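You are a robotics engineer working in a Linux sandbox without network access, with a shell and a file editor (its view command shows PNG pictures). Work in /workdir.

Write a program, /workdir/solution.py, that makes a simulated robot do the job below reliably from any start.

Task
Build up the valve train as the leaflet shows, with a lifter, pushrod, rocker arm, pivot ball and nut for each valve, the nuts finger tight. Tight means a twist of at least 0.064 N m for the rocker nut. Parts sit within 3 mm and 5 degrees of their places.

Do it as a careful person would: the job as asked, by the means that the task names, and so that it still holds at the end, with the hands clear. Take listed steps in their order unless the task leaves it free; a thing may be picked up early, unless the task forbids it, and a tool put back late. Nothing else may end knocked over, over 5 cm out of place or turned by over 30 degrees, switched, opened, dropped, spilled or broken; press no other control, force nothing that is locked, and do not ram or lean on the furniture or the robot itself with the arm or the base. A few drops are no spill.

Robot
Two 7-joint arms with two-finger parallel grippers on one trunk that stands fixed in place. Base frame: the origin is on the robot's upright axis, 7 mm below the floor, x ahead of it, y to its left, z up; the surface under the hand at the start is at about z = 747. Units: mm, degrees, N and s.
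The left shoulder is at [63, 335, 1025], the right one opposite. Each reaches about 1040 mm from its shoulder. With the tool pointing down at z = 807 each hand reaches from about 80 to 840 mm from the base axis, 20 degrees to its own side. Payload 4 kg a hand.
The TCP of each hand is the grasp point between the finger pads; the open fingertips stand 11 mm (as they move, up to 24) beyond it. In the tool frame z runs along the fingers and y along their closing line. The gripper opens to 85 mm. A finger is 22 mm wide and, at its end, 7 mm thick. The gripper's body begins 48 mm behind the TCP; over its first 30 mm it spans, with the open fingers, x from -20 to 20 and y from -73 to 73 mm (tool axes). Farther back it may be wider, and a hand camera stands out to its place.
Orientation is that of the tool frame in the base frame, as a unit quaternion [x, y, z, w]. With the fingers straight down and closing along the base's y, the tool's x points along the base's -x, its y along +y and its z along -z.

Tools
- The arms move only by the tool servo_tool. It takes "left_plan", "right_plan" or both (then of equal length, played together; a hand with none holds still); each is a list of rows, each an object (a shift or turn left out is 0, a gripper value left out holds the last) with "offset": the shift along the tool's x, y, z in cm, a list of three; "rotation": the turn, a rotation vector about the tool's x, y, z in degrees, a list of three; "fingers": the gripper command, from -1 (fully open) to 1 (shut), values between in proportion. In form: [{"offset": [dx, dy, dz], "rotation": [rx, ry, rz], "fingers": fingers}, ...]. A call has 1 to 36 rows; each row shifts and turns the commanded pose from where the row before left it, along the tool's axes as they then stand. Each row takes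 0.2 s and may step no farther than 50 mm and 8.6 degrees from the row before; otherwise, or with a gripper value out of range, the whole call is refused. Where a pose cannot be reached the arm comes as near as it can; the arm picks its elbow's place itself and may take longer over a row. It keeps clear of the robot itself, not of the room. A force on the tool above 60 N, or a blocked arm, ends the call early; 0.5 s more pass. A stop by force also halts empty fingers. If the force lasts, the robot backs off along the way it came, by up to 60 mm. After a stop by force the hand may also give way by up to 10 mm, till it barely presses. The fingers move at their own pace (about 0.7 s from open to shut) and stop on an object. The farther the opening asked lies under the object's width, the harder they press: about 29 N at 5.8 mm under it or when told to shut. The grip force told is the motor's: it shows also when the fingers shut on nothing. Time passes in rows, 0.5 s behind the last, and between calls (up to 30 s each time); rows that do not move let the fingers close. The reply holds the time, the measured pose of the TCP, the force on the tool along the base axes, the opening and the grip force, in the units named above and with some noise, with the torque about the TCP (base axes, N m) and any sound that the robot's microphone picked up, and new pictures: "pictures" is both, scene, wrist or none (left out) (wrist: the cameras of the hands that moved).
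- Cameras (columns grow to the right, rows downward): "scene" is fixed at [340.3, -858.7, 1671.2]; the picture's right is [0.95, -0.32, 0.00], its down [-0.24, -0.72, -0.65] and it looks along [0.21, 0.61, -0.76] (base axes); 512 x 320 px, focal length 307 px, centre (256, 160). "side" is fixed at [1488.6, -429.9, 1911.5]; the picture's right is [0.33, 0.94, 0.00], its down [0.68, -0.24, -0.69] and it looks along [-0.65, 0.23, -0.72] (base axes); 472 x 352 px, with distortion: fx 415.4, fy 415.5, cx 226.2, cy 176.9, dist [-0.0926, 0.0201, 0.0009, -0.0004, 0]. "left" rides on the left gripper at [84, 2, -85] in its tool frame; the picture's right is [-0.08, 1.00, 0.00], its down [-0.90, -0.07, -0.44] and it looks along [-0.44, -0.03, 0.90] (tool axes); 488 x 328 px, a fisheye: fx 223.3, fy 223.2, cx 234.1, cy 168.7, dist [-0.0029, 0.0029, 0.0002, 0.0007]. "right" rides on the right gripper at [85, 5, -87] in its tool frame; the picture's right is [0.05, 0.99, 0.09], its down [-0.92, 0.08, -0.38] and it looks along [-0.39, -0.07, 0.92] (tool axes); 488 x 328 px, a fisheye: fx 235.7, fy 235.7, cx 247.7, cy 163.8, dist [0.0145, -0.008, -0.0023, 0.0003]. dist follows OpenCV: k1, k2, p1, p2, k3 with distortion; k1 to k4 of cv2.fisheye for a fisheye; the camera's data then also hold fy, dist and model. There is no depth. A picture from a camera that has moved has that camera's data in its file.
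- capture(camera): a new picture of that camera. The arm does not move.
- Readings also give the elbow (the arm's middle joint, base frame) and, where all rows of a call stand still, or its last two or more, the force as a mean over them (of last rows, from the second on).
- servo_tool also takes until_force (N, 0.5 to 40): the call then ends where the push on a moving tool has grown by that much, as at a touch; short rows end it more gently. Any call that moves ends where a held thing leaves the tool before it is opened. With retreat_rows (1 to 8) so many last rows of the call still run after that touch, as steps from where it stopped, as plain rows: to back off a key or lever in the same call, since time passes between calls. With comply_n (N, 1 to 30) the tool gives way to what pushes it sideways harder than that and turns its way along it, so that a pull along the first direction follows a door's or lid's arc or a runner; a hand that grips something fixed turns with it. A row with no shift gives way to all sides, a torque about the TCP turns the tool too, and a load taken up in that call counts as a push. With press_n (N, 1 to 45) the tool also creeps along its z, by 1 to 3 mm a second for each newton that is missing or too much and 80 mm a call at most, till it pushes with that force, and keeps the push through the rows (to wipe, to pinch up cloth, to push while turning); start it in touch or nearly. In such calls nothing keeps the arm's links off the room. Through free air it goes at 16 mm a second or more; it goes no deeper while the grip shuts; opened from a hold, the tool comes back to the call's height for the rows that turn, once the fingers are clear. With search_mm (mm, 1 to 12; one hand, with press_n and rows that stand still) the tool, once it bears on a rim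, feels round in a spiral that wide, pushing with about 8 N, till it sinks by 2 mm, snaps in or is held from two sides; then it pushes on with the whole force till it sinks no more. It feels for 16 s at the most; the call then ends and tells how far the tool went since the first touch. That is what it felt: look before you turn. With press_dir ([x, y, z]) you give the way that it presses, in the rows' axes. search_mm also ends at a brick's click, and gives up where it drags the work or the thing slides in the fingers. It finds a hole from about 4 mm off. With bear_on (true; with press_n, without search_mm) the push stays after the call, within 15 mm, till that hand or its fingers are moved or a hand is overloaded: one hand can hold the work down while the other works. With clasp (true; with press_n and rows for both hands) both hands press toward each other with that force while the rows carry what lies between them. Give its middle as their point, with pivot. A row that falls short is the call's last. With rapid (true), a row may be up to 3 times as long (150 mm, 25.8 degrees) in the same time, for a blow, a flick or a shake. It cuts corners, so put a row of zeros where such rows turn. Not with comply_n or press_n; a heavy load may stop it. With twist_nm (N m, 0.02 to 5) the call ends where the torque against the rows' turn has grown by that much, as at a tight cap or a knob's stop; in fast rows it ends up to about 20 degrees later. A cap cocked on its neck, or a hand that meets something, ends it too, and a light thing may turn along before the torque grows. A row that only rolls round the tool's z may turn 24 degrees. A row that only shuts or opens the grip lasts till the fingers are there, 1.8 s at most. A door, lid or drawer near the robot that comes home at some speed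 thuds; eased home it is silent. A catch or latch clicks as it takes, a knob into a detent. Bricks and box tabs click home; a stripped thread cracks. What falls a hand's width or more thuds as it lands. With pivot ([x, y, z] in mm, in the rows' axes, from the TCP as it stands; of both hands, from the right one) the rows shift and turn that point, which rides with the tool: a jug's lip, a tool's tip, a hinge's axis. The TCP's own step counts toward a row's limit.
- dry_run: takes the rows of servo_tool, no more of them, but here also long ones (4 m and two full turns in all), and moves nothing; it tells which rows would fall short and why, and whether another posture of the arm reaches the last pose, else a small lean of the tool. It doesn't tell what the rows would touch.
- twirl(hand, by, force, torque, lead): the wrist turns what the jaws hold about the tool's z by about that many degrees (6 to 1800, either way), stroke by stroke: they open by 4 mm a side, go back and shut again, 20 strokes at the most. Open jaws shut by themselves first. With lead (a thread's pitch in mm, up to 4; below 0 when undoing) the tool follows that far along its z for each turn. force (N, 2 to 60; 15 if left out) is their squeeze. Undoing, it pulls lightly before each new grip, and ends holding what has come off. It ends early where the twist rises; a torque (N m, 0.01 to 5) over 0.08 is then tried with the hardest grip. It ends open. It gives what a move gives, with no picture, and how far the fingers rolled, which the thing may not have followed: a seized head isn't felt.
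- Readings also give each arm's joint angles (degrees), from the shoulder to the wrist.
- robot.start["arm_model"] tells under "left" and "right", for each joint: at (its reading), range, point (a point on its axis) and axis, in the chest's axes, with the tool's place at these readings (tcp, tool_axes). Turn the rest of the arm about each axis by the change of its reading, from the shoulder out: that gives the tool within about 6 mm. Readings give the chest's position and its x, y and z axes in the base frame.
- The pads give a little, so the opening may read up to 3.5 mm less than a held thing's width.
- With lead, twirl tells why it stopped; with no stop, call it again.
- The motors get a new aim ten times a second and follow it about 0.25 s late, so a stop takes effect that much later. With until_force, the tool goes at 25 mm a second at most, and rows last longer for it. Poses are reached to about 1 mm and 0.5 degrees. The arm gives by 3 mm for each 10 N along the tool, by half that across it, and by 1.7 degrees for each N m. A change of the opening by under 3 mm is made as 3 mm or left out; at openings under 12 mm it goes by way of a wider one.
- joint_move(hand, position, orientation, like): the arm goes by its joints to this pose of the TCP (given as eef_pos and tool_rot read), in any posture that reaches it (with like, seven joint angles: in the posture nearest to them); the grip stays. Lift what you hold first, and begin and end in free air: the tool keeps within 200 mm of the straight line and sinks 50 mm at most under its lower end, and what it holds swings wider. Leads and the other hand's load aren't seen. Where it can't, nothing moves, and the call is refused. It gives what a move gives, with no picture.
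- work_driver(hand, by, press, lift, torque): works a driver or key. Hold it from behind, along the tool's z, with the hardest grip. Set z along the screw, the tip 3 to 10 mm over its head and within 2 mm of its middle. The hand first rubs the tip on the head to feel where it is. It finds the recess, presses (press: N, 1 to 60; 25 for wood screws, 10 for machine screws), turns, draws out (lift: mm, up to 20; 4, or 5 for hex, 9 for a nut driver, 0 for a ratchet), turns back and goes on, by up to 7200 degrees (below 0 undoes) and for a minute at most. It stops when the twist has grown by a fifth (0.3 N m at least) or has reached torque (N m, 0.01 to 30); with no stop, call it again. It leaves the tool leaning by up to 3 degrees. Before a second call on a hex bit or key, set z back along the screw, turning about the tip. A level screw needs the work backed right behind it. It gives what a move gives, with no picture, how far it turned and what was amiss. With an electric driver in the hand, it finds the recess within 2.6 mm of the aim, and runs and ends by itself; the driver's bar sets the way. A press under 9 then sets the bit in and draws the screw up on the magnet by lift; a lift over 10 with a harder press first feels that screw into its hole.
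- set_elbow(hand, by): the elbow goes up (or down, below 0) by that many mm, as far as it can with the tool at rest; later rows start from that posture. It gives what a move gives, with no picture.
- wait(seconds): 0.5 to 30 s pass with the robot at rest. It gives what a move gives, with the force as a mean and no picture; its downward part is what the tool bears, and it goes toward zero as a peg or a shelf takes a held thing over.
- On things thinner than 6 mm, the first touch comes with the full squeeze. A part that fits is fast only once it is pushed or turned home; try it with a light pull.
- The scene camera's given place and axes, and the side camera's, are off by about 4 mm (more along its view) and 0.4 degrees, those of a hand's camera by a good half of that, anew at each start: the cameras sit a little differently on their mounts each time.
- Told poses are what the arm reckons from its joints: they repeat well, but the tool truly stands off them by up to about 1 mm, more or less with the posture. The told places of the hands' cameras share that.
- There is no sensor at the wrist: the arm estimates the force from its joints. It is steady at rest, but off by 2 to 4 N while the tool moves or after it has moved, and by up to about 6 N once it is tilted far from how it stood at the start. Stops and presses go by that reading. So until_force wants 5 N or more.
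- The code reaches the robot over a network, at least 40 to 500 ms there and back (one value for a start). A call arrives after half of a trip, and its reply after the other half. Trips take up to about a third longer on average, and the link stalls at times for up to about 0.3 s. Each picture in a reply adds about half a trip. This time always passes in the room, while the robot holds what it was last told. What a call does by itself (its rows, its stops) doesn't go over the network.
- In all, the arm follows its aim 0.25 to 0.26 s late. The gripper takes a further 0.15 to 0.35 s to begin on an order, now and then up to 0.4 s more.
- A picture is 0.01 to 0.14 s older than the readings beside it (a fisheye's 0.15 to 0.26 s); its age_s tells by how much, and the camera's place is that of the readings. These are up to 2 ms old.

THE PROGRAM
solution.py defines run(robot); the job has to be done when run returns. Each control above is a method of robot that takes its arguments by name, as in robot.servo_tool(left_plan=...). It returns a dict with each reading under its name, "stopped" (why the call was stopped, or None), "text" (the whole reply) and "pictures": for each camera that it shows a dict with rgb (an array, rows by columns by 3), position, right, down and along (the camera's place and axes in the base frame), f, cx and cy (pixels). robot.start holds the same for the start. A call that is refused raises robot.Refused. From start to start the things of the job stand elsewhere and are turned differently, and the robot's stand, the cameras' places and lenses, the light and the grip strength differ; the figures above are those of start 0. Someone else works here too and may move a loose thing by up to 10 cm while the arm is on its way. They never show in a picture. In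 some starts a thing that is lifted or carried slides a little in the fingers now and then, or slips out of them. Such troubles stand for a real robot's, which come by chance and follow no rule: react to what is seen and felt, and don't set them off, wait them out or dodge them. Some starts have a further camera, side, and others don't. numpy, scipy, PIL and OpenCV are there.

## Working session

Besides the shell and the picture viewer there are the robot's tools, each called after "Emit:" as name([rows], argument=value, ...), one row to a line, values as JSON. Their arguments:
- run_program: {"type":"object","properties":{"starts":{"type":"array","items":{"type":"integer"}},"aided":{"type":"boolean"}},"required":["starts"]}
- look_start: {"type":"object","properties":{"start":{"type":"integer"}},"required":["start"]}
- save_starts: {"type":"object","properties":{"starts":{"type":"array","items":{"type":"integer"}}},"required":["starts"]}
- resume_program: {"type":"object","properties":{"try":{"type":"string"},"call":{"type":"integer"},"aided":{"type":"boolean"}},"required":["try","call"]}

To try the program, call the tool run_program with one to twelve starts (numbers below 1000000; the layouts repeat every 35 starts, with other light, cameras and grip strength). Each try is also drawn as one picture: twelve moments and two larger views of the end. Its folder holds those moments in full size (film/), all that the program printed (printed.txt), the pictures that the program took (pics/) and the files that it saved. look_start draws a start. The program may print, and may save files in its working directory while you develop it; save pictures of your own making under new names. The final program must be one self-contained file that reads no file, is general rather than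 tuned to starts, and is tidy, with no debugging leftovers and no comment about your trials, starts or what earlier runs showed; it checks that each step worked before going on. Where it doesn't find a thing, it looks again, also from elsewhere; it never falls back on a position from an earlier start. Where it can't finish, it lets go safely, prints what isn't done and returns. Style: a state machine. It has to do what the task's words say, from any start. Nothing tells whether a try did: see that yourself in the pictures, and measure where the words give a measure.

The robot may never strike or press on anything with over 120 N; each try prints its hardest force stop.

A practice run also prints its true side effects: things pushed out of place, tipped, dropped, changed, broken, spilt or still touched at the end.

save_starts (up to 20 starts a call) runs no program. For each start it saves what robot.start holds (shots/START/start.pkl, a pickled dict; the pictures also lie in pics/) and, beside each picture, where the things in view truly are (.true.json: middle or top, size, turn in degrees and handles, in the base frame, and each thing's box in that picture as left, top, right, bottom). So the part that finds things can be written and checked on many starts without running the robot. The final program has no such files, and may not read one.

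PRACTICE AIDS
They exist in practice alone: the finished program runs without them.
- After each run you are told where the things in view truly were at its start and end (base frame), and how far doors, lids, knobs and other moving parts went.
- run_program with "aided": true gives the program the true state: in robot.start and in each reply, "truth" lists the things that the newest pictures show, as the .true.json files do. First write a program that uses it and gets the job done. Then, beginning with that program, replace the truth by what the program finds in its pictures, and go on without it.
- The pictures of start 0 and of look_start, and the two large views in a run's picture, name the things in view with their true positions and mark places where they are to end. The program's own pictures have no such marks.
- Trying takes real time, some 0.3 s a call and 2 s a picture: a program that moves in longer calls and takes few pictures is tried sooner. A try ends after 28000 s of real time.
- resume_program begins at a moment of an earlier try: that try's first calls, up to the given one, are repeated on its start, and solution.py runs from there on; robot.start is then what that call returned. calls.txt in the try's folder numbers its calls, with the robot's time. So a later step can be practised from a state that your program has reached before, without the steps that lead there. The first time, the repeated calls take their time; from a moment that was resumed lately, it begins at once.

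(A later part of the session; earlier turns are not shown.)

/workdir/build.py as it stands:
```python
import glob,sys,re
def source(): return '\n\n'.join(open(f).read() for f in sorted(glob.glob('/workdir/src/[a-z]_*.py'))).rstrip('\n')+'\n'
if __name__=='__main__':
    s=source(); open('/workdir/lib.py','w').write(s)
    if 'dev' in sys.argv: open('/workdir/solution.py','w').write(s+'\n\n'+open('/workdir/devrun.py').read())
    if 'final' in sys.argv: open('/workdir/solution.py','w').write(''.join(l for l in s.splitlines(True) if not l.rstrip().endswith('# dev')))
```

View /workdir/v/a.png

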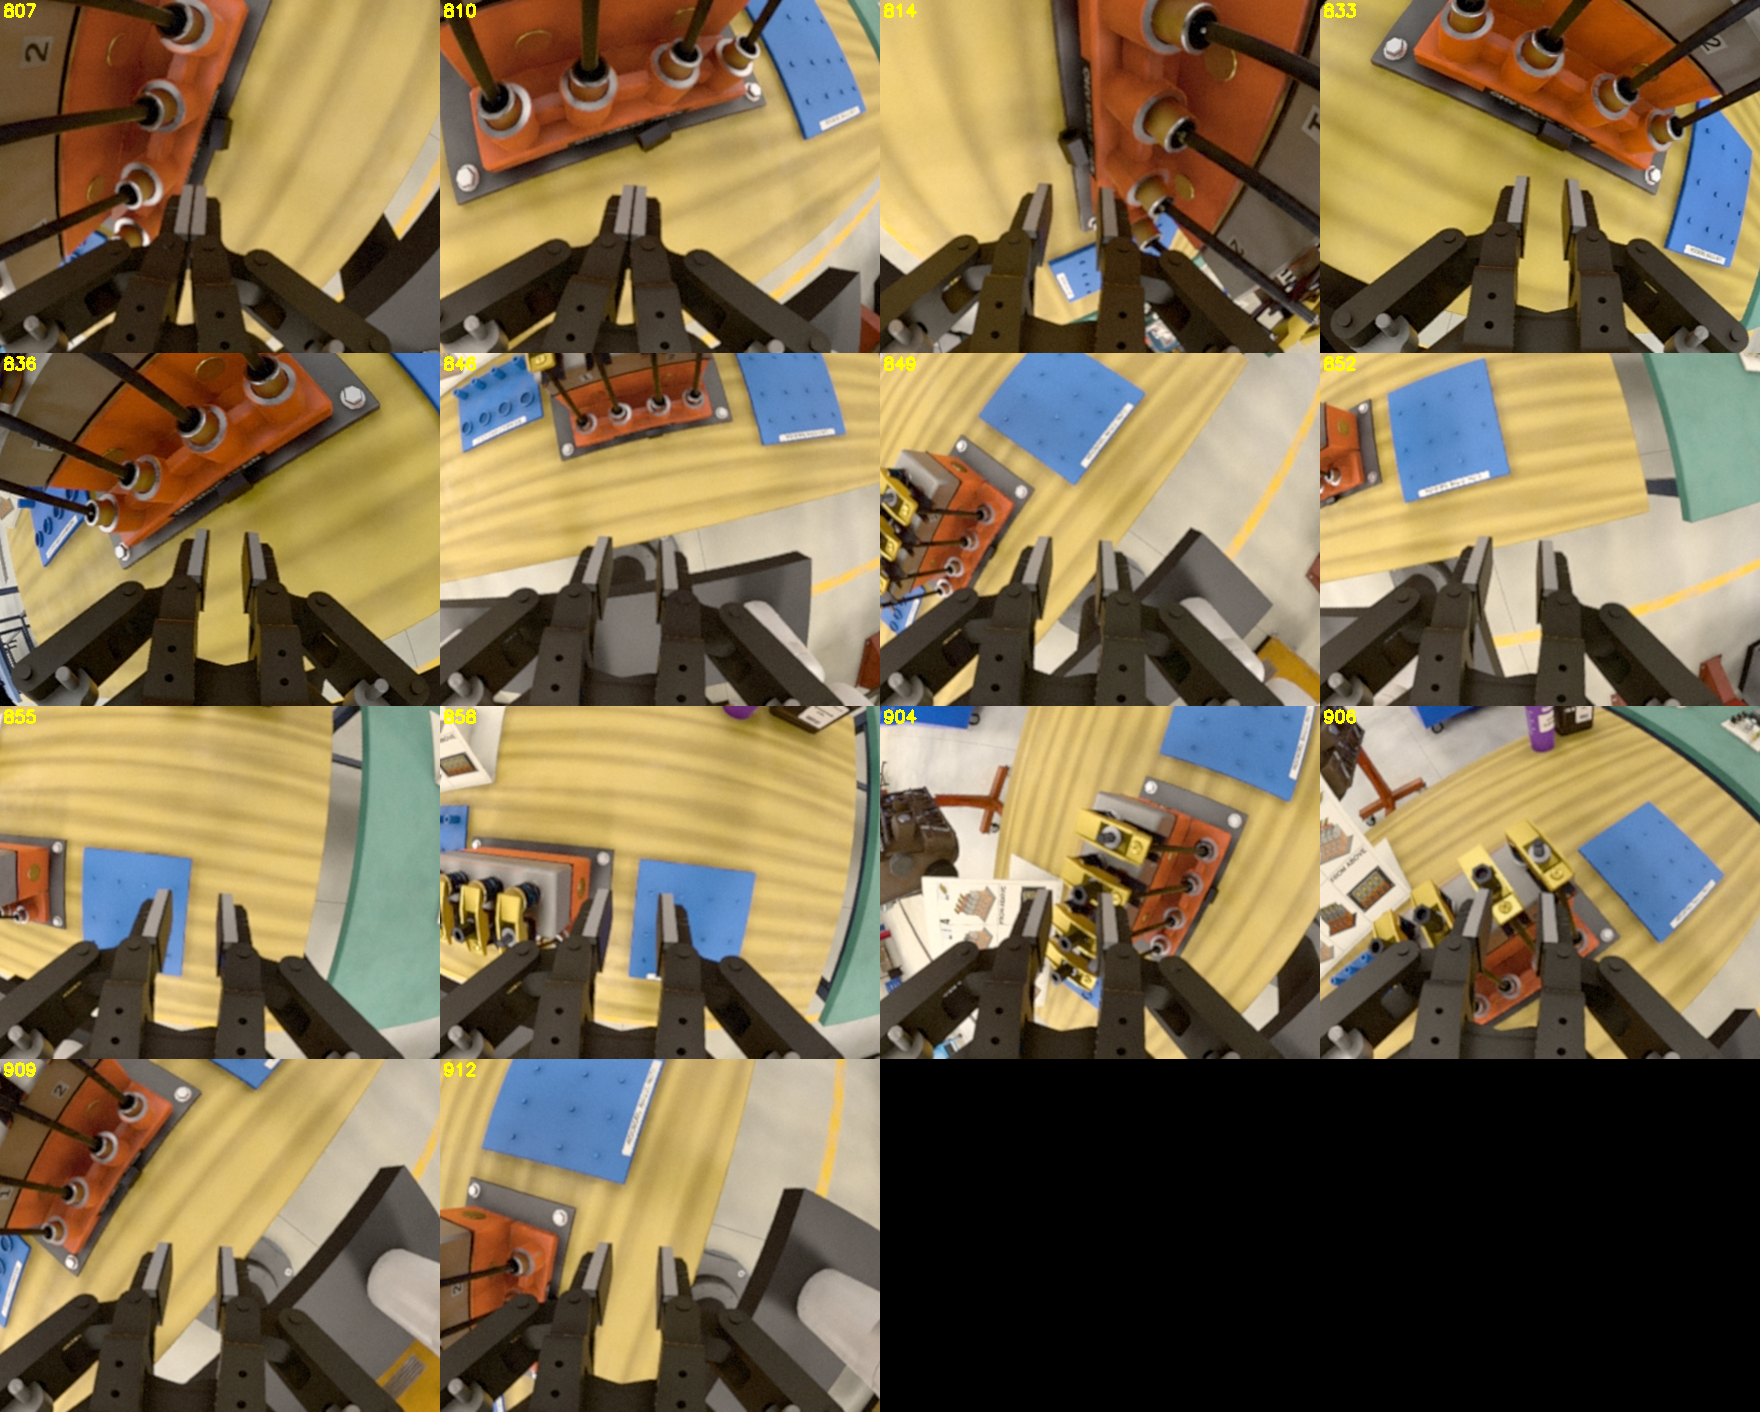

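```bash
cd /workdir && cat src/i_planning.py src/f_parts.py
```

```text
# ---------------------------------------------------------------------------- planning

PAD_HALF_WIDTH, TIP_CLEARANCE, HOVER, PUSH_RISE, STEEPEST = 11.0, 1.5, 45.0, 16.0, 60
SHIFTING_COST = 70


@dataclass
class Fitting:
    """How a kind of part is held and where it goes, for a valve at y = 0; makeshift pinches only serve to shift it."""
    pinches: list
    symmetries: np.ndarray
    seat: np.ndarray
    stations: list
    makeshifts: list


def pinches(points, directions, width, cost=0.0):
    """Ways to pinch a part, as (point between the pads, closing line, width, cost)."""
    return [(point, direction, width, cost) for point in points for direction in directions]


def fitting(ways, symmetries, seat, hover, release, makeshifts=()):
    return Fitting(ways, symmetries, seat, [shift(hover * Z) @ seat, shift(release * Z) @ seat], list(makeshifts))


def pushrod_at(lean, lift=0.0):
    return shift(BORE_X, 0, 76.3 + lift) @ turn(lean * Y) @ shift(0, 0, 66.4)


def fittings():
    around, either_end = polygon(0, 0, 0, 1, 24), np.concatenate([spins(24), spins(24) @ turn(180 * Y)])
    return {
        LIFTER: fitting(pinches([17 * Z], around, 21.5) + pinches([-17 * Z], around[::2], 21.5, 30),
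                        spins(24), shift(BORE_X, 0, 54.2), 42, 7, pinches([10 * Z, -10 * Z], around[::2], 21.5, 20)),
        PUSHROD: Fitting(pinches([60 * Z, -60 * Z], around, 7.9), either_end, pushrod_at(16),
                         [pushrod_at(4, 20), pushrod_at(4), pushrod_at(14, 1)],
                         pinches([0 * Z], (Y, -Y), 7.9) + pinches([18 * Z, -18 * Z, 36 * Z, -36 * Z], (Y, -Y), 7.9, 3)),
        ROCKER: fitting(pinches([Z - 4 * X], (Y, -Y), 26.3) + pinches([Z - 16 * X, Z + 10 * X], (Y, -Y), 26.3, 8)
                        + pinches([2 * Z - 29 * X, 2 * Z + 27 * X], (Y, -Y), 26.3, 20)
                        + pinches([7 * Z - 4 * X], (Y, -Y), 26.3, 5) + pinches([-5 * X], (Z, -Z), 18.2),
                        spins(1), shift(5.6, 0, 209), 41, 0, pinches(box((-5.5,), (-12, 12), (6,)), (Y, -Y), 2.3, 25)),
        BALL: fitting(pinches([3.5 * Z], around, 19.5), spins(24), shift(0, 0, 208), 38, 19),
        NUT: fitting(pinches([3 * Z, -3 * Z], around[::4], 16.2) + pinches([3 * Z, -3 * Z], around[2::4], 18.7, 4)
                     + pinches([0 * Z], (Z, -Z), 24.4, 10), either_end, shift(0, 0, 227), 28, 10),
    }


FITTINGS = fittings()


@dataclass
class Plan:
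    """Which hand takes a part, how, and to which valve; with no valve it is only set down or pushed aside."""
    cost: float
    arm: Arm
    part: Part
    tool: np.ndarray
    width: float
    opening: int
    valve: int = None
    push: np.ndarray = None

    @property
    def held(self):
        return Part(self.part.kind, inverse(self.tool) @ self.part.pose)

    def over(self, share=1.0):
        return hover_over(self.tool, share) if self.push is None else hover_over(self.tool, share, PUSH_RISE)


def hover_over(tool, share=1.0, rise=4.0):
    """The tool's pose so far along the way back from a part, which begins with a rise."""
    return shift(min(7.5 * share, 1) * rise * Z) @ tool @ shift(0, 0, -HOVER * share)


def on_valve(engine, valve, pose):
    return engine @ shift(0, VALVE_YS[valve], 0) @ pose


def grasps(part, makeshift):
    """Tool poses that pinch the part above the ground it lies on, with their widths and costs."""
    ways = FITTINGS[part.kind]
    ways, rolls = (ways.pinches + ways.makeshifts, (0, -12, 12, -24, 24)) if makeshift else (ways.pinches, (0,))
    pitch, aside, short = box(range(-STEEPEST, STEEPEST + 1, 5), (-6, -3, 0, 3, 6, 8), (-3, 0, 3)).T
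    pitches = np.array([turn(angle * Y) for angle in pitch])
    sine, cosine = np.abs(pitches[:, 0, 2]), pitches[:, 2, 2]
    tools, widths, costs = [np.zeros((0, 4, 4))], [[]], [[]]
    for (point, direction, width, cost), roll in itertools.product(ways, rolls):
        point, across = apply(part.pose, point), unit(part.pose[:3, :3] @ direction)
        upright = frame(point, across, across[2] * across - Z) @ turn(roll * X)
        width = width * scale_of(part.pose) + 0.15 * abs(roll)
        if abs(across[2]) < 0.55 and width < OPEN - 5 and point[2] > part.centre[2] - 12:
            height = point[2] - part.bottom - TIP_CLEARANCE - abs(upright[2, 1]) * (width / 2 + 10)
            depth = (height - (PAD_HALF_WIDTH - aside) * sine) / cosine
            depth = np.where(short < 0, depth, np.minimum(depth, 9)) - short
            inset = np.minimum(depth, PAD_HALF_WIDTH - np.abs(aside))
            poses = upright @ pitches
            poses[:, :3, 3] += ((np.where(pitch < 0, -1, 1) * aside)[:, None] * poses[:, :3, 0]
                                + (depth - tip_reach(width))[:, None] * poses[:, :3, 2])
            cost += lean_cost(poses) + 0.8 * (9 - inset) ** 2 + 0.3 * np.abs(aside) + 60 * abs(upright[2, 1])
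            usable = (inset > 1.5) & (depth <= 9)
            tools.append(poses[usable])
            costs.append(cost[usable])
            widths.append(np.full(usable.sum(), width))
    return map(np.concatenate, (tools, widths, costs))


def fingertips(tools, gaps):
    """For each tool pose and opening, the middles of both fingertips."""
    middles = tools[..., :3, 3] + tip_reach(gaps)[..., None] * tools[..., :3, 2]
    return np.array([middles + side * gaps[..., None] * tools[..., :3, 1] for side in (-0.5, 0.5)])


def lean_cost(tools):
    return 0.004 * np.degrees(np.arccos(np.clip(-tools[:, 2, 2], -1, 1))) ** 2


def seatings(bench, arm, held, width, valves, margin=3.0):
    """The ways in which a held part can go to a seat, as (cost, valve, the part's turn), best first."""
    ways = FITTINGS[held.kind]
    choices = list(itertools.product(valves, ways.symmetries))
    tools = np.array([on_valve(bench.engine, valve, ways.stations) @ spin for valve, spin in choices])
    tools = tools @ inverse(held.pose)
    strain = arm.strain(tools).reshape(len(tools), -1).max(1)
    askew = 1 - np.abs(tools[:, 0, :3, 1] @ unit(bench.engine[:3, 1]))
    costs = 12 * strain + lean_cost(tools[:, 0]) + (60 if held.kind is PUSHROD else 8) * askew
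    costs += 15 * (held.kind is PUSHROD) * (tools[:, 0, :3, 0] @ bench.engine[:3, 0] > 0)
    possible = (strain < 1.1 - 0.05 * margin) & (tools[:, 0, 2, 2] < -0.2)
    order = np.argsort(costs)
    for batch in np.split(order[possible[order]], [2, 40])[:2]:
        for station in range(len(ways.stations)):
            batch = batch[bench.leaves(margin, arm, tools[batch, station], hand_balls(round(width + 10)))]
        yield from ((costs[i], *choices[i]) for i in batch if arm.can_glide(tools[i]))


def resting_turn(held):
    """The tool's turn for setting a held part down, and the tilt that the part is then left with."""
    axis = unit(held.pose[:3, 2])
    up = unit(axis[2] * axis - Z + 1e-3 * X) if held.kind in (PUSHROD, NUT) else axis
    lean = angle_between(up, -Z)
    hinge = unit(np.cross(up, -Z) + 1e-6 * Y)
    return turn(180 * Y) @ turn(min(lean, STEEPEST) * hinge), max(lean - STEEPEST, 0)


def growing_batches(order):
    return [batch for batch in np.split(order, 8 * 2 ** np.arange(13)) if len(batch)]


def free_grasps(bench, arm, part, makeshift=False):
    """Plans for the grasps that the arm can reach and has room for, cheapest first."""
    tools, widths, costs = grasps(part, makeshift)
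    strain = np.maximum(arm.strain(tools), arm.strain(hover_over(tools)))

    def with_slack(slack, margin, extra):
        openings = np.minimum(np.round(widths + slack), OPEN)
        tips = fingertips(tools, openings)
        repeats = sum(np.exp(-((tips - spot) ** 2).sum(-1) / 15).sum(0) for spot in bench.fingerprints)
        totals = costs + extra + 12 * strain + 25 * repeats
        order = np.argsort(totals)
        trials = [(shift((margin + 1) * way), 0, 0.3) for way in polygon(0, 0, 0, 1, 5)]
        trials += [(np.eye(4), share, margin) for share in (1, 0.15, 0.4, 0.7)]
        for batch in growing_batches(order[strain[order] < 0.95]):
            free = np.ones(len(batch), bool)
            for opening, (error, share, room) in itertools.product(set(openings[batch]), trials):
                tried = free & (openings[batch] == opening)
                poses = error @ hover_over(tools[batch[tried]], share)
                free[tried] = bench.leaves(room, arm, poses, hand_balls(opening))
            yield from (Plan(totals[i], arm, part, tools[i], widths[i], openings[i]) for i in batch[free])

    return heapq.merge(with_slack(16, 4, 0), with_slack(8, 3, 12), with_slack(7, 0.5, 35), key=lambda plan: plan.cost)


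def direct_plan(bench, arm, part, valves):
    """The cheapest way for this arm to take the part straight to one of the valves; None if there is none."""
    best, tried = None, set()
    for plan in free_grasps(bench, arm, part):
        if best and plan.cost > best.cost - 3:
            break
        alike = *(8 * plan.held.pose[:3, 2]).round(), part.kind is ROCKER and plan.held.pose[1, 1].round()
        if alike not in tried:
            tried.add(alike)
            for extra, valve, _ in itertools.islice(seatings(bench, arm, plan.held, plan.width, valves), 1):
                if best is None or plan.cost + extra < best.cost:
                    best = replace(plan, cost=plan.cost + extra, valve=valve)
    return best


def shifting_plan(bench, arm, part):
    """The cheapest way for this arm to take the part and set it down the right way up; None if there is none."""
    best = None
    for plan in itertools.islice(free_grasps(bench, arm, part, makeshift=True), 3000):
        if best and plan.cost >= best.cost:
            break
        plan.cost += 2 * resting_turn(plan.held)[1]
        if best is None or plan.cost < best.cost:
            best = plan
    return best


def pushes(part, way):
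    """Tool poses in which the shut fingers stand just behind a part, with their costs."""
    leans = np.vstack([0 * Z, *(polygon(0, 0, 0, 7 * step, 8 * step) for step in range(1, 8))])
    tools = np.concatenate([turn(lean) @ frame(0 * Z, way, -Z) @ spins(24) for lean in leans])
    axes = frame(0 * Z, way, Z)[:3, :3]
    tips = box((-11, 0, 11), (-6.5, 6.5), tip_reach(0) - np.arange(0, 16, 5)) @ tools[:, :3, :3].swapaxes(1, 2) @ axes
    corners = apply(part.pose, part.kind.shape.corners) @ axes
    lowest = tips[..., 2].min(1)
    ahead = np.where(tips[..., 2] < lowest[:, None] + np.ptp(corners[:, 2]) - 2, tips[..., 1], -np.inf)
    face = np.where(ahead > ahead.max(1, keepdims=True) - 2, tips[..., 0], np.nan)
    left, right = np.nanmin(face, 1), np.nanmax(face, 1)
    behind = corners[:, 0].mean(), corners[:, 1].min() - 5, part.bottom + TIP_CLEARANCE
    tools[:, :3, 3] = (behind - np.column_stack([(left + right) / 2, ahead.max(1), lowest])) @ axes.T
    costs = lean_cost(tools) + 22 - right + left
    asides = np.array([0, -4, 4, -8, 8])
    return (np.concatenate([shift(aside * axes[:, 0]) @ tools for aside in asides]),
            (costs + 8 * np.maximum(np.abs(asides[:, None]) + 6 - (right - left) / 2, 0)).ravel())


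def free_pushes(bench, without, arm, part, push):
    """Plans for this push that the arm can reach and has room for on the bench without the part, cheapest first."""
    tools, costs = pushes(part, unit(push))
    hand, hovers = hand_balls(0), hover_over(tools, 1, PUSH_RISE)
    for batch in growing_batches(np.argsort(costs)):
        batch = batch[np.maximum(arm.strain(hovers[batch]), arm.strain(shift(push) @ tools[batch])) < 0.95]
        for share in np.linspace(0, 1, 8):
            batch = batch[without.leaves(1.5, arm, shift(share * push + Z) @ tools[batch], hand)]
        for share in 1, 0.5, 0.15, 0.05:
            batch = batch[bench.leaves(1.5, arm, hover_over(tools[batch], share, PUSH_RISE), hand)]
        yield from (Plan(costs[i] + np.linalg.norm(push) / 2, arm, part, tools[i], 0, 0, push=push) for i in batch)


def pushing_plan(bench, arm, part):
    """The cheapest short push with this arm's shut fingers to where the part can be taken; None if there is none."""
    without, plans = copy.copy(bench), []
    without.loose = [other for other in bench.loose if other is not part]
    for length in 35, 70, 120:
        for push in polygon(0, 0, 0, length, 8) @ rigid(bench.engine)[:3, :3].T:
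            track = np.concatenate(np.linspace(part.core, part.core + push, length // 5 + 1)) + 2 * Z
            clear = without.room(track, np.zeros(len(track))).min() > 1
            moved = Part(part.kind, shift(push) @ part.pose)
            moved.pose = shift(sunk(bench.table, moved) * Z) @ moved.pose
            if clear and distance_from(*bench.table.top, track).max() < -20 and any(free_grasps(without, arm, moved)):
                plans += itertools.islice(free_pushes(bench, without, arm, part, push), 1)
        if plans:
            return min(plans, key=lambda plan: plan.cost)
    return None
# ---------------------------------------------------------------------------- the parts

BLACK, STEEL, ZINC = np.eye(3)


@dataclass(eq=False)
class Kind:
    """A sort of part. Its frame lies at its middle, with z up as it sits in the engine."""
    name: str
    shape: Shape
    spots: np.ndarray
    rests: list
    clarity: float


@dataclass(eq=False)
class Part:
    kind: Kind
    pose: np.ndarray
    score: float = 0.0

    @property
    def centre(self):
        return self.pose[:3, 3]

    @property
    def upright(self):
        return angle_between(self.pose[:3, 2], Z) < 20

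    @property
    def flipped(self):
        return replace(self, pose=self.pose @ turn(180 * Y))

    @property
    def bottom(self):
        return apply(self.pose, self.kind.shape.corners)[:, 2].min()

    @property
    def core(self):
        """Points well inside the part."""
        spans = [np.linspace(-0.6, 0.6, 7 if size > 20 else 3) * size for size in self.kind.shape.high]
        return apply(self.pose, box(*spans))

    @property
    def balls(self):
        """Balls (x, y, z, radius) that cover the part."""
        sizes = self.kind.shape.high
        radius = np.hypot(*np.sort(sizes)[:2])
        end = np.eye(3)[sizes.argmax()] * max(sizes.max() - 0.7 * radius, 0)
        return np.column_stack([apply(self.pose, np.linspace(-end, end, 9)), np.full(9, radius)])

    def overlaps(self, other):
        if np.linalg.norm(self.centre - other.centre) > self.kind.shape.high.max() + other.kind.shape.high.max():
            return False
        return any(np.all(np.abs(apply(inverse(a.pose), b.core)) < a.kind.shape.high - 1, axis=1).any()
                   for a, b in ((self, other), (other, self)))


def spots(points, normals, finish):
    """Points with the finish that they show toward their normal, or to all sides if it is zero."""
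    return np.hstack([np.broadcast_to(values, (len(points), 3)) for values in (points, normals, finish)])


def rests(tilt, headings, span=360):
    """A way to lie on level ground, as its turns."""
    return [turn(span * i / headings * Z) @ turn(tilt) for i in range(headings)]


def lifter_kind():
    radius, top = 10.75, 25.15
    edges = [ring(0, 0, top, radius, 20), ring(0, 0, top, 7.9, 16), flanks(0, 0, radius, (-top, top), 6),
             ring(0, 0, -top, radius, 14), ring(0, 0, -3.3, radius, 10), ring(0, 0, 3.3, radius, 10)]
    around = polygon(0, 0, 0, 1, 8)
    marks = [spots(4 * around + top * Z, Z, BLACK), spots(9.3 * around + top * Z, Z, STEEL),
             spots(6 * around - top * Z, -Z, STEEL), spots(radius * around, around, BLACK),
             *(spots(radius * around + z * Z, around, STEEL) for z in (-14, 14))]
    return Kind("lifter", Shape([post(0, 0, radius, (-top, top), 24)], edges), np.vstack(marks),
                [rests(0 * Y, 1), rests(90 * Y, 24), rests(180 * Y, 1), rests(50 * Y, 24) + rests(130 * Y, 24)], 0.55)


def pushrod_kind():
    radius, top, tube = 3.9, 70.4, (-61.3, 61.3)
    solid = np.vstack([post(0, 0, radius, (3 - top, top - 3)), post(0, 0, 1.5, (-top, top))])
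    shape = Shape([solid], [flanks(0, 0, radius, tube, 7), *(ring(0, 0, z, radius, 12) for z in tube)])
    propped = [rests(tilt * Y, headings) for tilt, headings in ((78, 72), (62, 60), (45, 48), (28, 36))]
    around = polygon(0, 0, 0, 1, 6)
    marks = [spots(box((0,), (0,), range(-27, 28, 18)), 0, BLACK), spots(box((0,), (0,), (45,)), 0, BLACK),
             *(spots(3 * around + z * Z, around, STEEL if abs(z) > 62 else BLACK) for z in (-66, -65, -58, 58, 65, 66))]
    return Kind("pushrod", shape, np.vstack(marks), [rests(90 * Y, 45, 180), *propped], 0.72)


def rocker_kind():
    half, wall = 13.15, 10.85
    ridge = [(-38.8, 3.6), (-20.2, 9.1), (13.2, 9.1), (38.8, 3.6)]
    belly = [(-23.8, -1.5), (-19.2, -9.1), (8.1, -9.1), (12.7, -1.5)]
    solids = [box((-19.2, 8.1), (-half, half), (-9.1, -6.8)), box((-38.8, -22), (-half, half), (-1.5, 2)),
              box((11, 38.8), (-half, half), (-1.5, 2)), post(-29.8, 0, 5, (2, 6), 8)]
    edges = [line((x, -wall, 2), (x, wall, 2), 3.5) for x in (-38.8, -22, 11, 38.8)]
    edges += [rectangle((-11.6, 0.5), (-5.6, 5.6), z, 4) for z in (-6.8, -9.1)]
    edges += [ring(-29.8, 0, 2.5, 5.5, 8), *(line((x, -half, -9.1), (x, half, -9.1), 3.5) for x in (-19.2, 8.1))]
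    rims = []
    for side in (1, -1):
        ys = (side * wall, side * half)
        solids += [slab(ridge + [(-38.8, -1.5), (38.8, -1.5)], ys), slab(belly, ys)]
        edges.append(chain(slab(ridge, ys[1:]), 4.5))
        rims.append(chain(slab([(-38.8, -1.5), *belly, (38.8, -1.5)], ys[1:]), 6))
    marks = spots(box((-34, -26, 16, 24, 33), (-7, 7), (2,)), 0, ZINC)
    return Kind("rocker arm", Shape(solids, edges, rims), marks,
                [rests(0 * X, 36), rests(180 * X, 36), rests(90 * X, 36) + rests(-90 * X, 36)], 0.52)


def ball_kind():
    top, bore = 5.55, 5.15
    profile = [(9.75, top), (9.75, 0.5), (9.6, -1.2), (9.2, -2.7), (8.55, -4.2), (7.65, -top)]
    edges = [ring(0, 0, top, 9.75, 20), ring(0, 0, top, bore, 12), ring(0, 0, -top, 7.65, 16),
             ring(0, 0, -top, bore, 12), flanks(0, 0, 9.75, (0.5, top), 2)]
    rims = [chain([radius * out + z * Z for radius, z in profile[1:]], 3) for out in polygon(0, 0, 0, 1, 16)]
    shape = Shape([np.vstack([polygon(0, 0, z, radius, 16) for radius, z in profile])], edges, rims)
    around = polygon(0, 0, 0, 1, 8)
    marks = [spots(7.5 * around + top * Z, Z, STEEL), spots(6.4 * around - top * Z, -Z, STEEL),
             spots(9.75 * around + 2.5 * Z, around, STEEL),
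             spots(9.3 * around - 1.5 * Z, unit(around - 0.4 * Z), STEEL),
             spots(top * Z - 2 * around, 0.75 * unit(around + Z), BLACK)]
    return Kind("pivot ball", shape, np.vstack(marks),
                [rests(0 * Y, 1), rests(55 * Y, 12), rests(90 * Y, 16), rests(180 * Y, 1)], 0.72)


def nut_kind():
    top = 12.2
    corners = apply(turn(30 * Z), polygon(0, 0, 0, 9.35, 6))
    edges = [line(corner - top * Z, corner + top * Z, 5) for corner in corners]
    rims = [chain(corners + z * Z, 3, closed=True) for z in (-top, top)]
    marks = [spots(0.6 * corners + z * Z, 0, BLACK) for z in (-8, 8)]
    return Kind("nut", Shape([np.vstack([corners - top * Z, corners + top * Z])], edges, rims), np.vstack(marks),
                [rests(90 * Y, 9, 180), rests(0 * Y, 3, 60), rests(50 * Y, 16)], 0.54)


KINDS = LIFTER, PUSHROD, ROCKER, BALL, NUT = lifter_kind(), pushrod_kind(), rocker_kind(), ball_kind(), nut_kind()
```

```bash
cd /workdir && sed -n '1,52p;98,346p' src/g_finding.py
```

```text
# ---------------------------------------------------------------------------- finding parts

SURE, LIKELY, DOUBTFUL = 0.7, 0.5, 0.33


def best_first(parts):
    return sorted(parts, key=lambda part: -part.score)


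def of_kind(kind, parts):
    return [part for part in parts if part.kind is kind]


def on_its_side(kind, pose):
    """Whether this is a rocker arm on its side, which shows only a slim blank outline."""
    return kind is ROCKER and abs(unit(pose[:3, 1])[2]) > 0.8


def evidence(view, kind, pose, offsets):
    """How well the edges and the finish of a part fit the picture at each offset, and how much that counts.

    The edges are rated in two halves, so that one straight line cannot pass for a part.
    Bright steel only looks its own colour where it mirrors the ceiling.
    """
    eye = apply(inverse(pose), view.eye)
    points, tangents = kind.shape.outline(eye)
    if not len(points):
        return np.zeros((3, len(offsets)))
    along = np.subtract(*view.project(apply(pose, [points + tangents, points])))
    length = np.linalg.norm(along, axis=1) + 1e-6
    across = np.float32([along[:, 1] ** 2 - along[:, 0] ** 2, -2 * along.prod(1)] / length ** 2)
    half = length * (points[:, 2] > 1 if on_its_side(kind, pose) else 0.5 + 0.45 * unit(across @ length) @ across)
    weaker = 0.25 if kind is PUSHROD else 0.9 if on_its_side(kind, pose) else 0.65
    points = apply(pose, points)
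    grain, shown = view.sample(view.project(points, offsets), view.grain)
    if len(offsets) == 1:
        shown &= view.unscreened(points + offsets)
    fit = (grain[..., 0] * across[0] + grain[..., 1] * across[1]) * shown
    edges = (weaker, 1 - weaker) @ np.sort([fit @ share / (shown @ share + 0.3) for share in (half, length - half)], 0)
    marks, normals, finishes = apply(pose, kind.spots[:, :3]), kind.spots[:, 3:6], kind.spots[:, 6:]
    squareness = normals @ unit(eye)
    mirrored = (2 * squareness[:, None] * normals - unit(eye)) @ rigid(pose)[:3, :3].T
    facing = np.where(normals.any(1), ramp(squareness, 0.6, 0.9), 1)
    shiny = (finishes @ STEEL > 0) & (facing > 0)
    facing[shiny] *= ramp(mirrored[shiny, 2], 0.1, 0.5)
    if np.ptp(offsets, axis=0).max() < 15:
        facing[shiny] *= view.unscreened(*(marks[shiny] + offsets.mean(0) + far * mirrored[shiny] for far in (2, 300)))
    found, clear = view.sample(view.project(marks, offsets), view.finishes)
    finish = (np.minimum(np.einsum("ijk,jk->ij", found, finishes), 1) * clear @ facing + 0.2) / (clear @ facing + 0.5)
    return edges, finish, shown.mean(1) ** 3 * (330 / np.linalg.norm(eye)) ** 2 * 330 * length.mean() / view.focal[0]


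def promising(views, table, cells, kind, rest):
    """The cells over which edges of unlike direction meet or, for the middle of a pushrod, something black shows.

    A rocker arm on its side shows such edges only at its ends.
    """
    if kind is not PUSHROD:
        spread = np.ones((31, 31) if on_its_side(kind, rest) else (1, 1))
        return marked_cells(views, table, cells, 8, [cv2.dilate(4 * view.bustle, spread) for view in views])
    images = [cv2.dilate(1.5 * view.finishes @ BLACK, np.ones((5, 5))) for view in views]
    return marked_cells(views, table, cells, -Part(kind, rest).bottom, images)


def guesses(views, table, cells, kind, turns):
    """The best places for a part that lies in one of these turns on one of these cells, best first."""
    found = []
    tiles = np.unique(cells[:, :2] // 90, axis=0, return_inverse=True)[1].ravel()
    for tile in np.unique(tiles):
        places = cells[tiles == tile]
        middle = places.mean(0)
        near = best_views(views, places[::5] + 10 * Z, 3)
        open_to = np.array([view.unscreened(places + 20 * Z) for view in near]) + 0.2
        for rest in turns if near else ():
            pose = rest @ scaled(scale_of(table.engine))
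            pose = shift(middle - apply(pose, kind.shape.corners)[:, 2].min() * Z) @ pose
            scores = likeness(near, kind, pose, places - middle, open_to)
            found += [Part(kind, shift(places[i] - middle) @ pose, scores[i])
                      for i in np.argsort(-scores)[:12] if scores[i] > 0.15]
    return best_first(found)


def firm_up(views, guess):
    """The best fit of a part near a guess."""
    def best_among(part, offsets, costs):
        scores = likeness(views, part.kind, part.pose, offsets) - costs
        return refine(views, Part(part.kind, shift(offsets[scores.argmax()]) @ part.pose), (2, 1.5, 1.5))

    views = best_views(views, guess.core + 5 * Z, 6)
    if not views:
        return Part(guess.kind, guess.pose)
    around = box((-2.4, -1.2, 0, 1.2, 2.4), (-2.4, -1.2, 0, 1.2, 2.4), (-4, 0, 4))
    part = best_among(guess, around, 0.01 * np.abs(around[:, 2]))
    if part.kind is PUSHROD and not part.upright:
        part = best_among(part, np.arange(-25, 25)[:, None] * part.pose[:3, 2], 0)
    return part


def sunk(table, part):
    """How deep the part lies in the ground; negative if it floats."""
    skin = apply(part.pose, np.vstack([part.kind.shape.corners, part.kind.shape.edges[:, :3]]))
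    return (table.ground(skin + 1.5 * unit(part.centre - skin)) - skin)[:, 2].max()


def polished(views, table, part):
    """The best fit of the part as it is, end for end, upside down, or propped on something."""
    def merit(fit):
        explained = sum(len(fit.kind.shape.outline(apply(inverse(fit.pose), view.eye))[0]) for view in views)
        score = fit.score + 0.04 * bool(flips) * fit.pose[2, 2] - 0.03 * max(sunk(table, fit) - 2, 0)
        return score * explained ** 0.4

    def propped(tilt):
        tilted = Part(part.kind, turn_about(part.centre, tilt) @ part.pose)
        return firm_up(views, Part(part.kind, shift(max(sunk(table, tilted), 0) * Z) @ tilted.pose))

    hinges = {LIFTER: [(0, Y)], BALL: [(0, Y)], ROCKER: [(0, X), *itertools.product((0, -5.6), (Y, Z))]}
    flips = [turn_about(x * X, 180 * axis) for x, axis in hinges.get(part.kind, [])]
    for _ in range(3):
        part = max((firm_up(views, Part(part.kind, part.pose @ flip)) for flip in (np.eye(4), *flips)), key=merit)
        other = max(map(propped, polygon(0, 0, 0, 70 / part.kind.shape.high.max() ** 0.5, 8)), key=merit)
        if merit(other) < 1.05 * merit(part):
            break
        part = other
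    return part


def cup_shows(views, lifter):
    """How clearly the views show a lifter's top as the dark cup and its foot as bright; negative for the reverse.

    A foot that faces sideways mirrors the table, and is less bright than one that mirrors the ceiling.
    """
    total, axis = 0, unit(lifter.pose[:3, 2])
    for view, end in itertools.product(views, (1, -1)):
        points = apply(lifter.pose, polygon(0, 0, end * LIFTER.shape.high[2], 3.5, 8))
        tones, shown = view.sample(view.project(points), view.tones)
        darkness = view.mount.wood[2] - tones[:, 2] - np.interp(abs(axis[2]), (0.3, 1), (1.45, 0.83))
        squareness = ramp(end * axis @ unit(view.eye - points[0]), 0.12, 0.55)
        total += squareness * end * (darkness * shown * view.unscreened(points)).mean()
    return total


def broad_face_shows(views, ball):
    """How clearly a pivot ball shows its top as a broad ring and its foot as a narrow one; negative if reversed."""
    total, around = 0, polygon(0, 0, 0, 1, 16)
    offsets = box(np.arange(-5, 5.1, 0.4), np.arange(-5, 5.1, 0.4), (0,)) @ ball.pose[:3, :3].T
    for view in views:
        squareness = unit(ball.pose[:3, 2]) @ unit(view.eye - ball.centre)
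        face = np.sign(squareness) * BALL.shape.high * Z
        rings = np.vstack([face + radius * around for radius in (3.8, 6.6, 8.8, 11)])
        colours, shown = view.sample(view.project(apply(ball.pose, rings), offsets))
        bore, inner, _, _ = np.split(colours.mean(2), 4, axis=1)
        contrast = (inner - bore).mean(1) - inner.std(1)
        best = contrast.argmax()
        _, narrow, broad = np.median(np.linalg.norm(np.diff(np.split(colours[best], 4), axis=0), axis=2), axis=1)
        weight = ramp(abs(squareness), 0.5, 0.8) * ramp(contrast[best], 5, 20) * shown[best].mean()
        total += np.sign(squareness) * weight * (broad - narrow) / (broad + narrow + 10)
    return total


def along_ledge(table, rod):
    """Whether a pushrod would lie along the front ledge of the engine's dark foot, which looks much like one."""
    xs = apply(inverse(table.engine), rod.core)[:, 0]
    return PLATE[0][0] - 2 < xs.min() and xs.max() < SHELF[0][0] + 2


def settled(table, part):
    """The part, set square on the ground if it is seen to lie nearly so, and doubted if its place is unlikely."""
    pose = part.pose
    if part.kind in (LIFTER, PUSHROD, BALL):
        pose = frame(part.centre, np.cross(Z, pose[:3, 2] + 1e-6 * X), pose[:3, 2]) @ scaled(scale_of(pose))
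    ups = np.vstack([Z, -Z, polygon(0, 0, 0, 1, 6 if part.kind is NUT else 4)]) @ rigid(pose)[:3, :3].T
    up = ups[ups[:, 2].argmax()]
    if angle_between(up, Z) < 120 / part.kind.shape.high.max() - 1.5:
        pose = turn_about(part.centre, angle_between(up, Z) * unit(np.cross(up, Z))) @ pose
    depth = sunk(table, Part(part.kind, pose))
    doubt = 0.05 * max(depth - 3, 0) + 0.17 * (part.kind is PUSHROD and along_ledge(table, part))
    return Part(part.kind, shift(depth * (depth > -3) * Z) @ pose, part.score - doubt)


def hangs_in_air(table, rod):
    """Whether one half of a pushrod bears on nothing known, and is too high to rest on another part."""
    points = apply(rod.pose, np.linspace(-Z, Z, 28) * PUSHROD.shape.high)
    gaps = [distance_from(shape, pose, points) for shape, pose in (*table.screens, table.clutter)]
    gaps = np.min([*gaps, (points - table.ground(points))[:, 2] - 12], axis=0)
    return gaps.reshape(2, -1).min(1).max() > 11


def out_of_place(table, part, depth):
    """Whether the part would lie inside something or in the air, or is a bolt head, which looks like a pivot ball."""
    at_bolt = np.linalg.norm((apply(table.engine, BOLTS) - part.centre)[:, :2], axis=1).min() < 10
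    return (distance_from(ENGINE, table.engine, part.core + 2 * Z, 1).min() < -depth
            or (on_its_side(part.kind, part.pose) and sunk(table, part) > depth + 3)
            or (part.kind is BALL and at_bolt) or (part.kind is PUSHROD and hangs_in_air(table, part)))


def sift(parts):
    """The best of these parts that do not take up one another's room."""
    kept = []
    for part in best_first(parts):
        if not any(part.overlaps(other) for other in kept):
            kept.append(part)
    return kept


def find_kind(views, table, cells, kind, turns, count, known):
    """Parts of one kind; each place gets a few tries before the next is looked at."""
    found, tries = [], {}
    for guess in guesses(views, table, cells, kind, turns):
        place = next((other for other in tries if guess.overlaps(other)), guess)
        if tries.get(place, 0) >= 3 or any(guess.overlaps(other) for other in known if other.score > 0.85):
            continue
        if out_of_place(table, guess, 3.5):
            continue
        if place is guess and len(tries) >= count:
            break
        tries[place] = tries.get(place, 0) + 1
        found.append(firm_up(views, guess))
    return [part for part in found if not out_of_place(table, part, 2)]


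def rod_in_sleeve(views, table, foot):
    """The best fit of a pushrod that leans any way in or against a sleeve, where little evidence is needed."""
    def leaning(lean):
        pose = shift(foot) @ turn(lean) @ scaled(scale_of(table.engine)) @ shift(PUSHROD.shape.high * Z)
        scores = likeness(views, PUSHROD, pose, offsets)
        return Part(PUSHROD, shift(offsets[scores.argmax()]) @ pose, scores.max())

    views = best_views(views, foot + box((0,), (0,), (50, 90, 130)), 5) or views
    offsets = box(np.arange(-12, 13, 1.5), np.arange(-12, 13, 1.5), (0,))
    leans = np.vstack([0 * Z, *(polygon(0, 0, 0, 2.5 * step, 6 * step) for step in (1, 2, 3))])
    rods = [refine(views, rod, (3, 2, 1.5), (2, 2, 0.01, 3, 3, 0.01)) for rod in best_first(map(leaning, leans))[:5]]
    rod = best_first(rods)[0]
    return replace(rod, score=1.6 * rod.score)


def ball_at_bolt(views, table, bolt):
    """The best fit of a pivot ball at this bolt; only a hunch unless it shows higher than the bolt's washer."""
    ball = Part(BALL, table.engine @ shift(bolt + BALL.shape.high * Z))
    views, offsets = best_views(views, ball.core, 6) or views, box(range(-12, 13), range(-12, 13), (0,))
    raised, flush = (likeness(views, BALL, ball.pose, offsets - depth * Z) for depth in (0, 8))
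    lead = raised.max() - flush.max()
    score = raised.max() if lead > 0.05 else DOUBTFUL + 0.05 * (1 + lead)
    return Part(BALL, shift(offsets[raised.argmax()]) @ ball.pose, score)


def find_in_fixtures(views, table, cells, wanted):
    """The pushrods that stand in sleeves and the pivot balls that lie at bolts, on these cells."""
    def sought(kind, point):
        return kind in wanted and np.any(np.abs(cells - point).max(1) < 5)

    found = [rod_in_sleeve(views, table, foot) for foot in table.sleeves if sought(PUSHROD, foot)]
    found += [ball_at_bolt(views, table, bolt) for bolt in BOLTS if sought(BALL, apply(table.engine, bolt))]
    return [part for part in found if part.score > DOUBTFUL]


def find_lying(views, table, cells, wanted, known):
    """The other parts on these cells, best first; parts that lie unusually are sought while some are missing."""
    found = list(known)
    for way in range(max(len(kind.rests) for kind in wanted)):
        for kind, count in wanted.items():
            lacking = count - sum(part.kind is kind and part.score > SURE for part in found)
            if lacking > 0 and way < len(kind.rests):
                places = promising(views, table, cells, kind, kind.rests[way][0])
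                for part in found:
                    if part.score > 0.85:
                        places = places[distance_from(part.kind.shape, part.pose, places + 6 * Z, 5) > 3]
                found = sift(found + find_kind(views, table, places, kind, kind.rests[way], lacking + 4, found))
    return [part for part in found if part.score > DOUBTFUL and part not in known]


def blots(views, table, cells, known):
    """The middles of the marks on the bare table and trays that the known parts do not explain."""
    images = [np.minimum(cv2.dilate(1 - view.grounds.sum(2), np.ones((3, 3))), 4 * view.bustle) for view in views]
    cells = marked_cells(views, table, cells[table.plain(cells)], 6, images)
    for part in known:
        cells = cells[distance_from(part.kind.shape, part.pose, cells + 6 * Z, 12) > 10]
    while len(cells):
        apart = np.linalg.norm(cells[:, None] - cells, axis=2)
        apart = apart[(apart < 10).sum(1).argmax()]
        blot, cells = cells[apart < 10], cells[apart > 25]
        if len(blot) < 9:
            return
        for view in best_views(views, blot + 8 * Z, 1):
            if distance_from(*table.clutter, np.linspace(blot[0], view.eye, 40)).min() > 0:
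                note("blot", len(blot), blot.mean(0))  # dev
                yield blot.mean(0)


def find_parts(views, table, wanted):
    """All that may be a wanted part anywhere on the table, best first."""
    cells = table.cells(3.5)
    found = find_in_fixtures(views, table, cells, wanted)
    found = sift(found + find_lying(views, table, cells, wanted, found))
    known = [part for part in found if part.score > LIKELY]
    places = list(itertools.islice(blots(views, table, cells, known), 5))
    for kind, count in wanted.items():
        if sum(part.kind is kind and part.score > SURE for part in known) < count:
            rest = kind.rests[0][0] @ scaled(scale_of(table.engine))
            own = [Part(kind, shift(place) @ rest, LIKELY) for place in places] + of_kind(kind, found)
            found = [part for part in found if part.kind is not kind] + sift(own)
    return best_first(replace(settled(table, part), score=part.score) for part in found)
```

```bash
cd /workdir; cmp solution.py final_d.py && echo "solution = final_d"; python build.py dev; ls -d runs/*_start{24,59,94,129}; for d in runs/*_start{59,94,129}; do [ -f $d/out.txt ] && { echo $d; grep -A6 "inspect nut" $d/out.txt | grep -E "inspect|plan|touch|gap" | tail -4 | cut -c1-150; }; done
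```

```text
solution = final_d
runs/018_start24
runs/022_start24
runs/030_start59
runs/039_start94
runs/040_start94
runs/041_start94
runs/042_start94
runs/043_start94
runs/044_start94
runs/045_start129
runs/030_start59
 852 2459 103      inspect nut [346.8 -27.9 750.3] 0.70 [(array([-1.9, -1.6, -3. ]), 1.32)]
 852 2459 106      plan r c34 p+20 r-0 w18 o15 v0
 863 2490 106      touch -0.3 0.1 False
 865 2493 106      gap 18.0 of 18.0 [-0.4  0.5  7.6]
runs/040_start94
runs/044_start94
runs/045_start129
 803 2290 104      inspect nut [346.8 -26.9 747.5] 0.70 [(array([-0.8, -1.8, -1.7]), 1.44)]
 803 2290 106      plan r c34 p+20 r-0 w18 o15 v0
 815 2321 106      touch -0.3 -1.0 False
 817 2324 106      gap 18.0 of 18.1 [-0.2  2.7  1. ]
```

Emit:
run_program(starts=[164,166], aided=true)

```text
start 164: the program ran to its end; ended at 2472 s after 845 calls; force stops 0; side effects: none; picture: runs/058_start164/film.png
truly, at the start (base frame, mm): hydraulic lifter middle [342.0, 0.0, 764.0], turned -172.0 degrees; pushrod middle [605.0, 152.0, 817.0], turned -86.0 degrees; pressed rocker arm middle [685.0, -373.0, 748.0], turned 61.0 degrees; pivot ball middle [294.0, -288.0, 745.0], turned -12.0 degrees; hydraulic lifter middle [413.0, 183.0, 764.0], turned 180.0 degrees; pushrod middle [608.0, 104.0, 817.0], turned -86.0 degrees; pressed rocker arm middle [550.0, -326.0, 756.0], turned -71.0 degrees; pivot ball middle [375.0, -309.0, 745.0], turned 110.0 degrees; hydraulic lifter middle [581.0, 23.0, 773.0], turned 46.0 degrees; pushrod middle [611.0, 55.0, 817.0], turned -86.0 degrees; pressed rocker arm middle [322.0, -382.0, 748.0], turned 113.0 degrees; pivot ball middle [364.0, -228.0, 745.0], turned -161.0 degrees; hydraulic lifter middle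 [331.0, 67.0, 764.0], turned -108.0 degrees; pushrod middle [614.0, 7.0, 817.0], turned -86.0 degrees; pressed rocker arm middle [337.0, -597.0, 748.0], turned 7.0 degrees; pivot ball middle [697.0, -597.0, 745.0], turned -134.0 degrees
truly, at the end (base frame, mm): hydraulic lifter middle [456.0, -269.0, 791.0], turned 59.0 degrees; pushrod middle [465.0, -111.0, 874.0], turned -107.0 degrees; pressed rocker arm middle [514.0, -159.0, 941.0], turned -87.0 degrees; pivot ball middle [513.0, -216.0, 940.0], turned 8.0 degrees; hydraulic lifter middle [451.0, -163.0, 791.0], turned -95.0 degrees; pushrod middle [468.0, -161.0, 874.0], turned -108.0 degrees; pressed rocker arm middle [518.0, -215.0, 940.0], turned -85.0 degrees; pivot ball middle [515.0, -266.0, 940.0], turned 137.0 degrees; hydraulic lifter middle [448.0, -112.0, 791.0], turned 36.0 degrees; pushrod middle [471.0, -218.0, 874.0], turned -122.0 degrees; pressed rocker arm middle [510.0, -109.0, 941.0], turned -87.0 degrees; hydraulic lifter middle [454.0, -219.0, 791.0], turned 154.0 degrees; pushrod middle [474.0, -269.0, 874.0], turned -121.0 degrees; pressed rocker arm middle [520.0, -266.0, 940.0], turned -87.0 degrees; pivot ball middle [506.0, -109.0, 940.0], turned -95.0 degrees; rocker nut middle [515.0, -266.0, 958.0], turned 161.0 degrees

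start 166: the program ran to its end; ended at 2740 s after 862 calls; force stops 0; side effects: none; picture: runs/058_start166/film.png
truly, at the start (base frame, mm): hydraulic lifter middle [480.0, 431.0, 762.0], turned -51.0 degrees; pushrod middle [555.0, 319.0, 817.0], turned -89.0 degrees; pressed rocker arm middle [432.0, -2.0, 747.0], turned -55.0 degrees; pivot ball middle [391.0, -317.0, 753.0], turned 48.0 degrees; hydraulic lifter middle [661.0, 451.0, 762.0], turned -58.0 degrees; pushrod middle [556.0, 269.0, 817.0], turned -89.0 degrees; pressed rocker arm middle [705.0, -358.0, 747.0], turned -3.0 degrees; pivot ball middle [411.0, -74.0, 743.0], turned -143.0 degrees; hydraulic lifter middle [515.0, 370.0, 762.0], turned -79.0 degrees; pushrod middle [557.0, 219.0, 817.0], turned -89.0 degrees; pressed rocker arm middle [748.0, -159.0, 747.0], turned 169.0 degrees; pivot ball middle [634.0, -79.0, 751.0], turned 177.0 degrees; hydraulic lifter middle [656.0, 290.0, 762.0], turned -155.0 degrees; pushrod middle [559.0, 170.0, 817.0], turned -89.0 degrees; pressed rocker arm middle [528.0, -308.0, 757.0], turned 112.0 degrees; pivot ball middle [514.0, -134.0, 751.0], turned -10.0 degrees
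truly, at the end (base frame, mm): hydraulic lifter middle [498.0, -38.0, 790.0], turned 149.0 degrees; pushrod middle [516.0, -38.0, 875.0], turned 89.0 degrees; pressed rocker arm middle [563.0, 20.0, 943.0], turned -89.0 degrees; pivot ball middle [558.0, -37.0, 942.0], turned 123.0 degrees; hydraulic lifter middle [499.0, -90.0, 790.0], turned 56.0 degrees; pushrod middle [516.0, 20.0, 875.0], turned 89.0 degrees; pressed rocker arm middle [564.0, -89.0, 943.0], turned -90.0 degrees; pivot ball middle [558.0, -90.0, 942.0], turned 72.0 degrees; hydraulic lifter middle [498.0, 20.0, 790.0], turned 120.0 degrees; pushrod middle [515.0, 71.0, 875.0], turned 86.0 degrees; pressed rocker arm middle [564.0, -38.0, 943.0], turned -90.0 degrees; hydraulic lifter middle [497.0, 71.0, 790.0], turned -113.0 degrees; pushrod middle [517.0, -90.0, 875.0], turned -107.0 degrees; pressed rocker arm middle [562.0, 72.0, 943.0], turned -90.0 degrees; pivot ball middle [557.0, 71.0, 942.0], turned -116.0 degrees; rocker nut middle [557.0, 71.0, 961.0], turned -171.0 degrees
```

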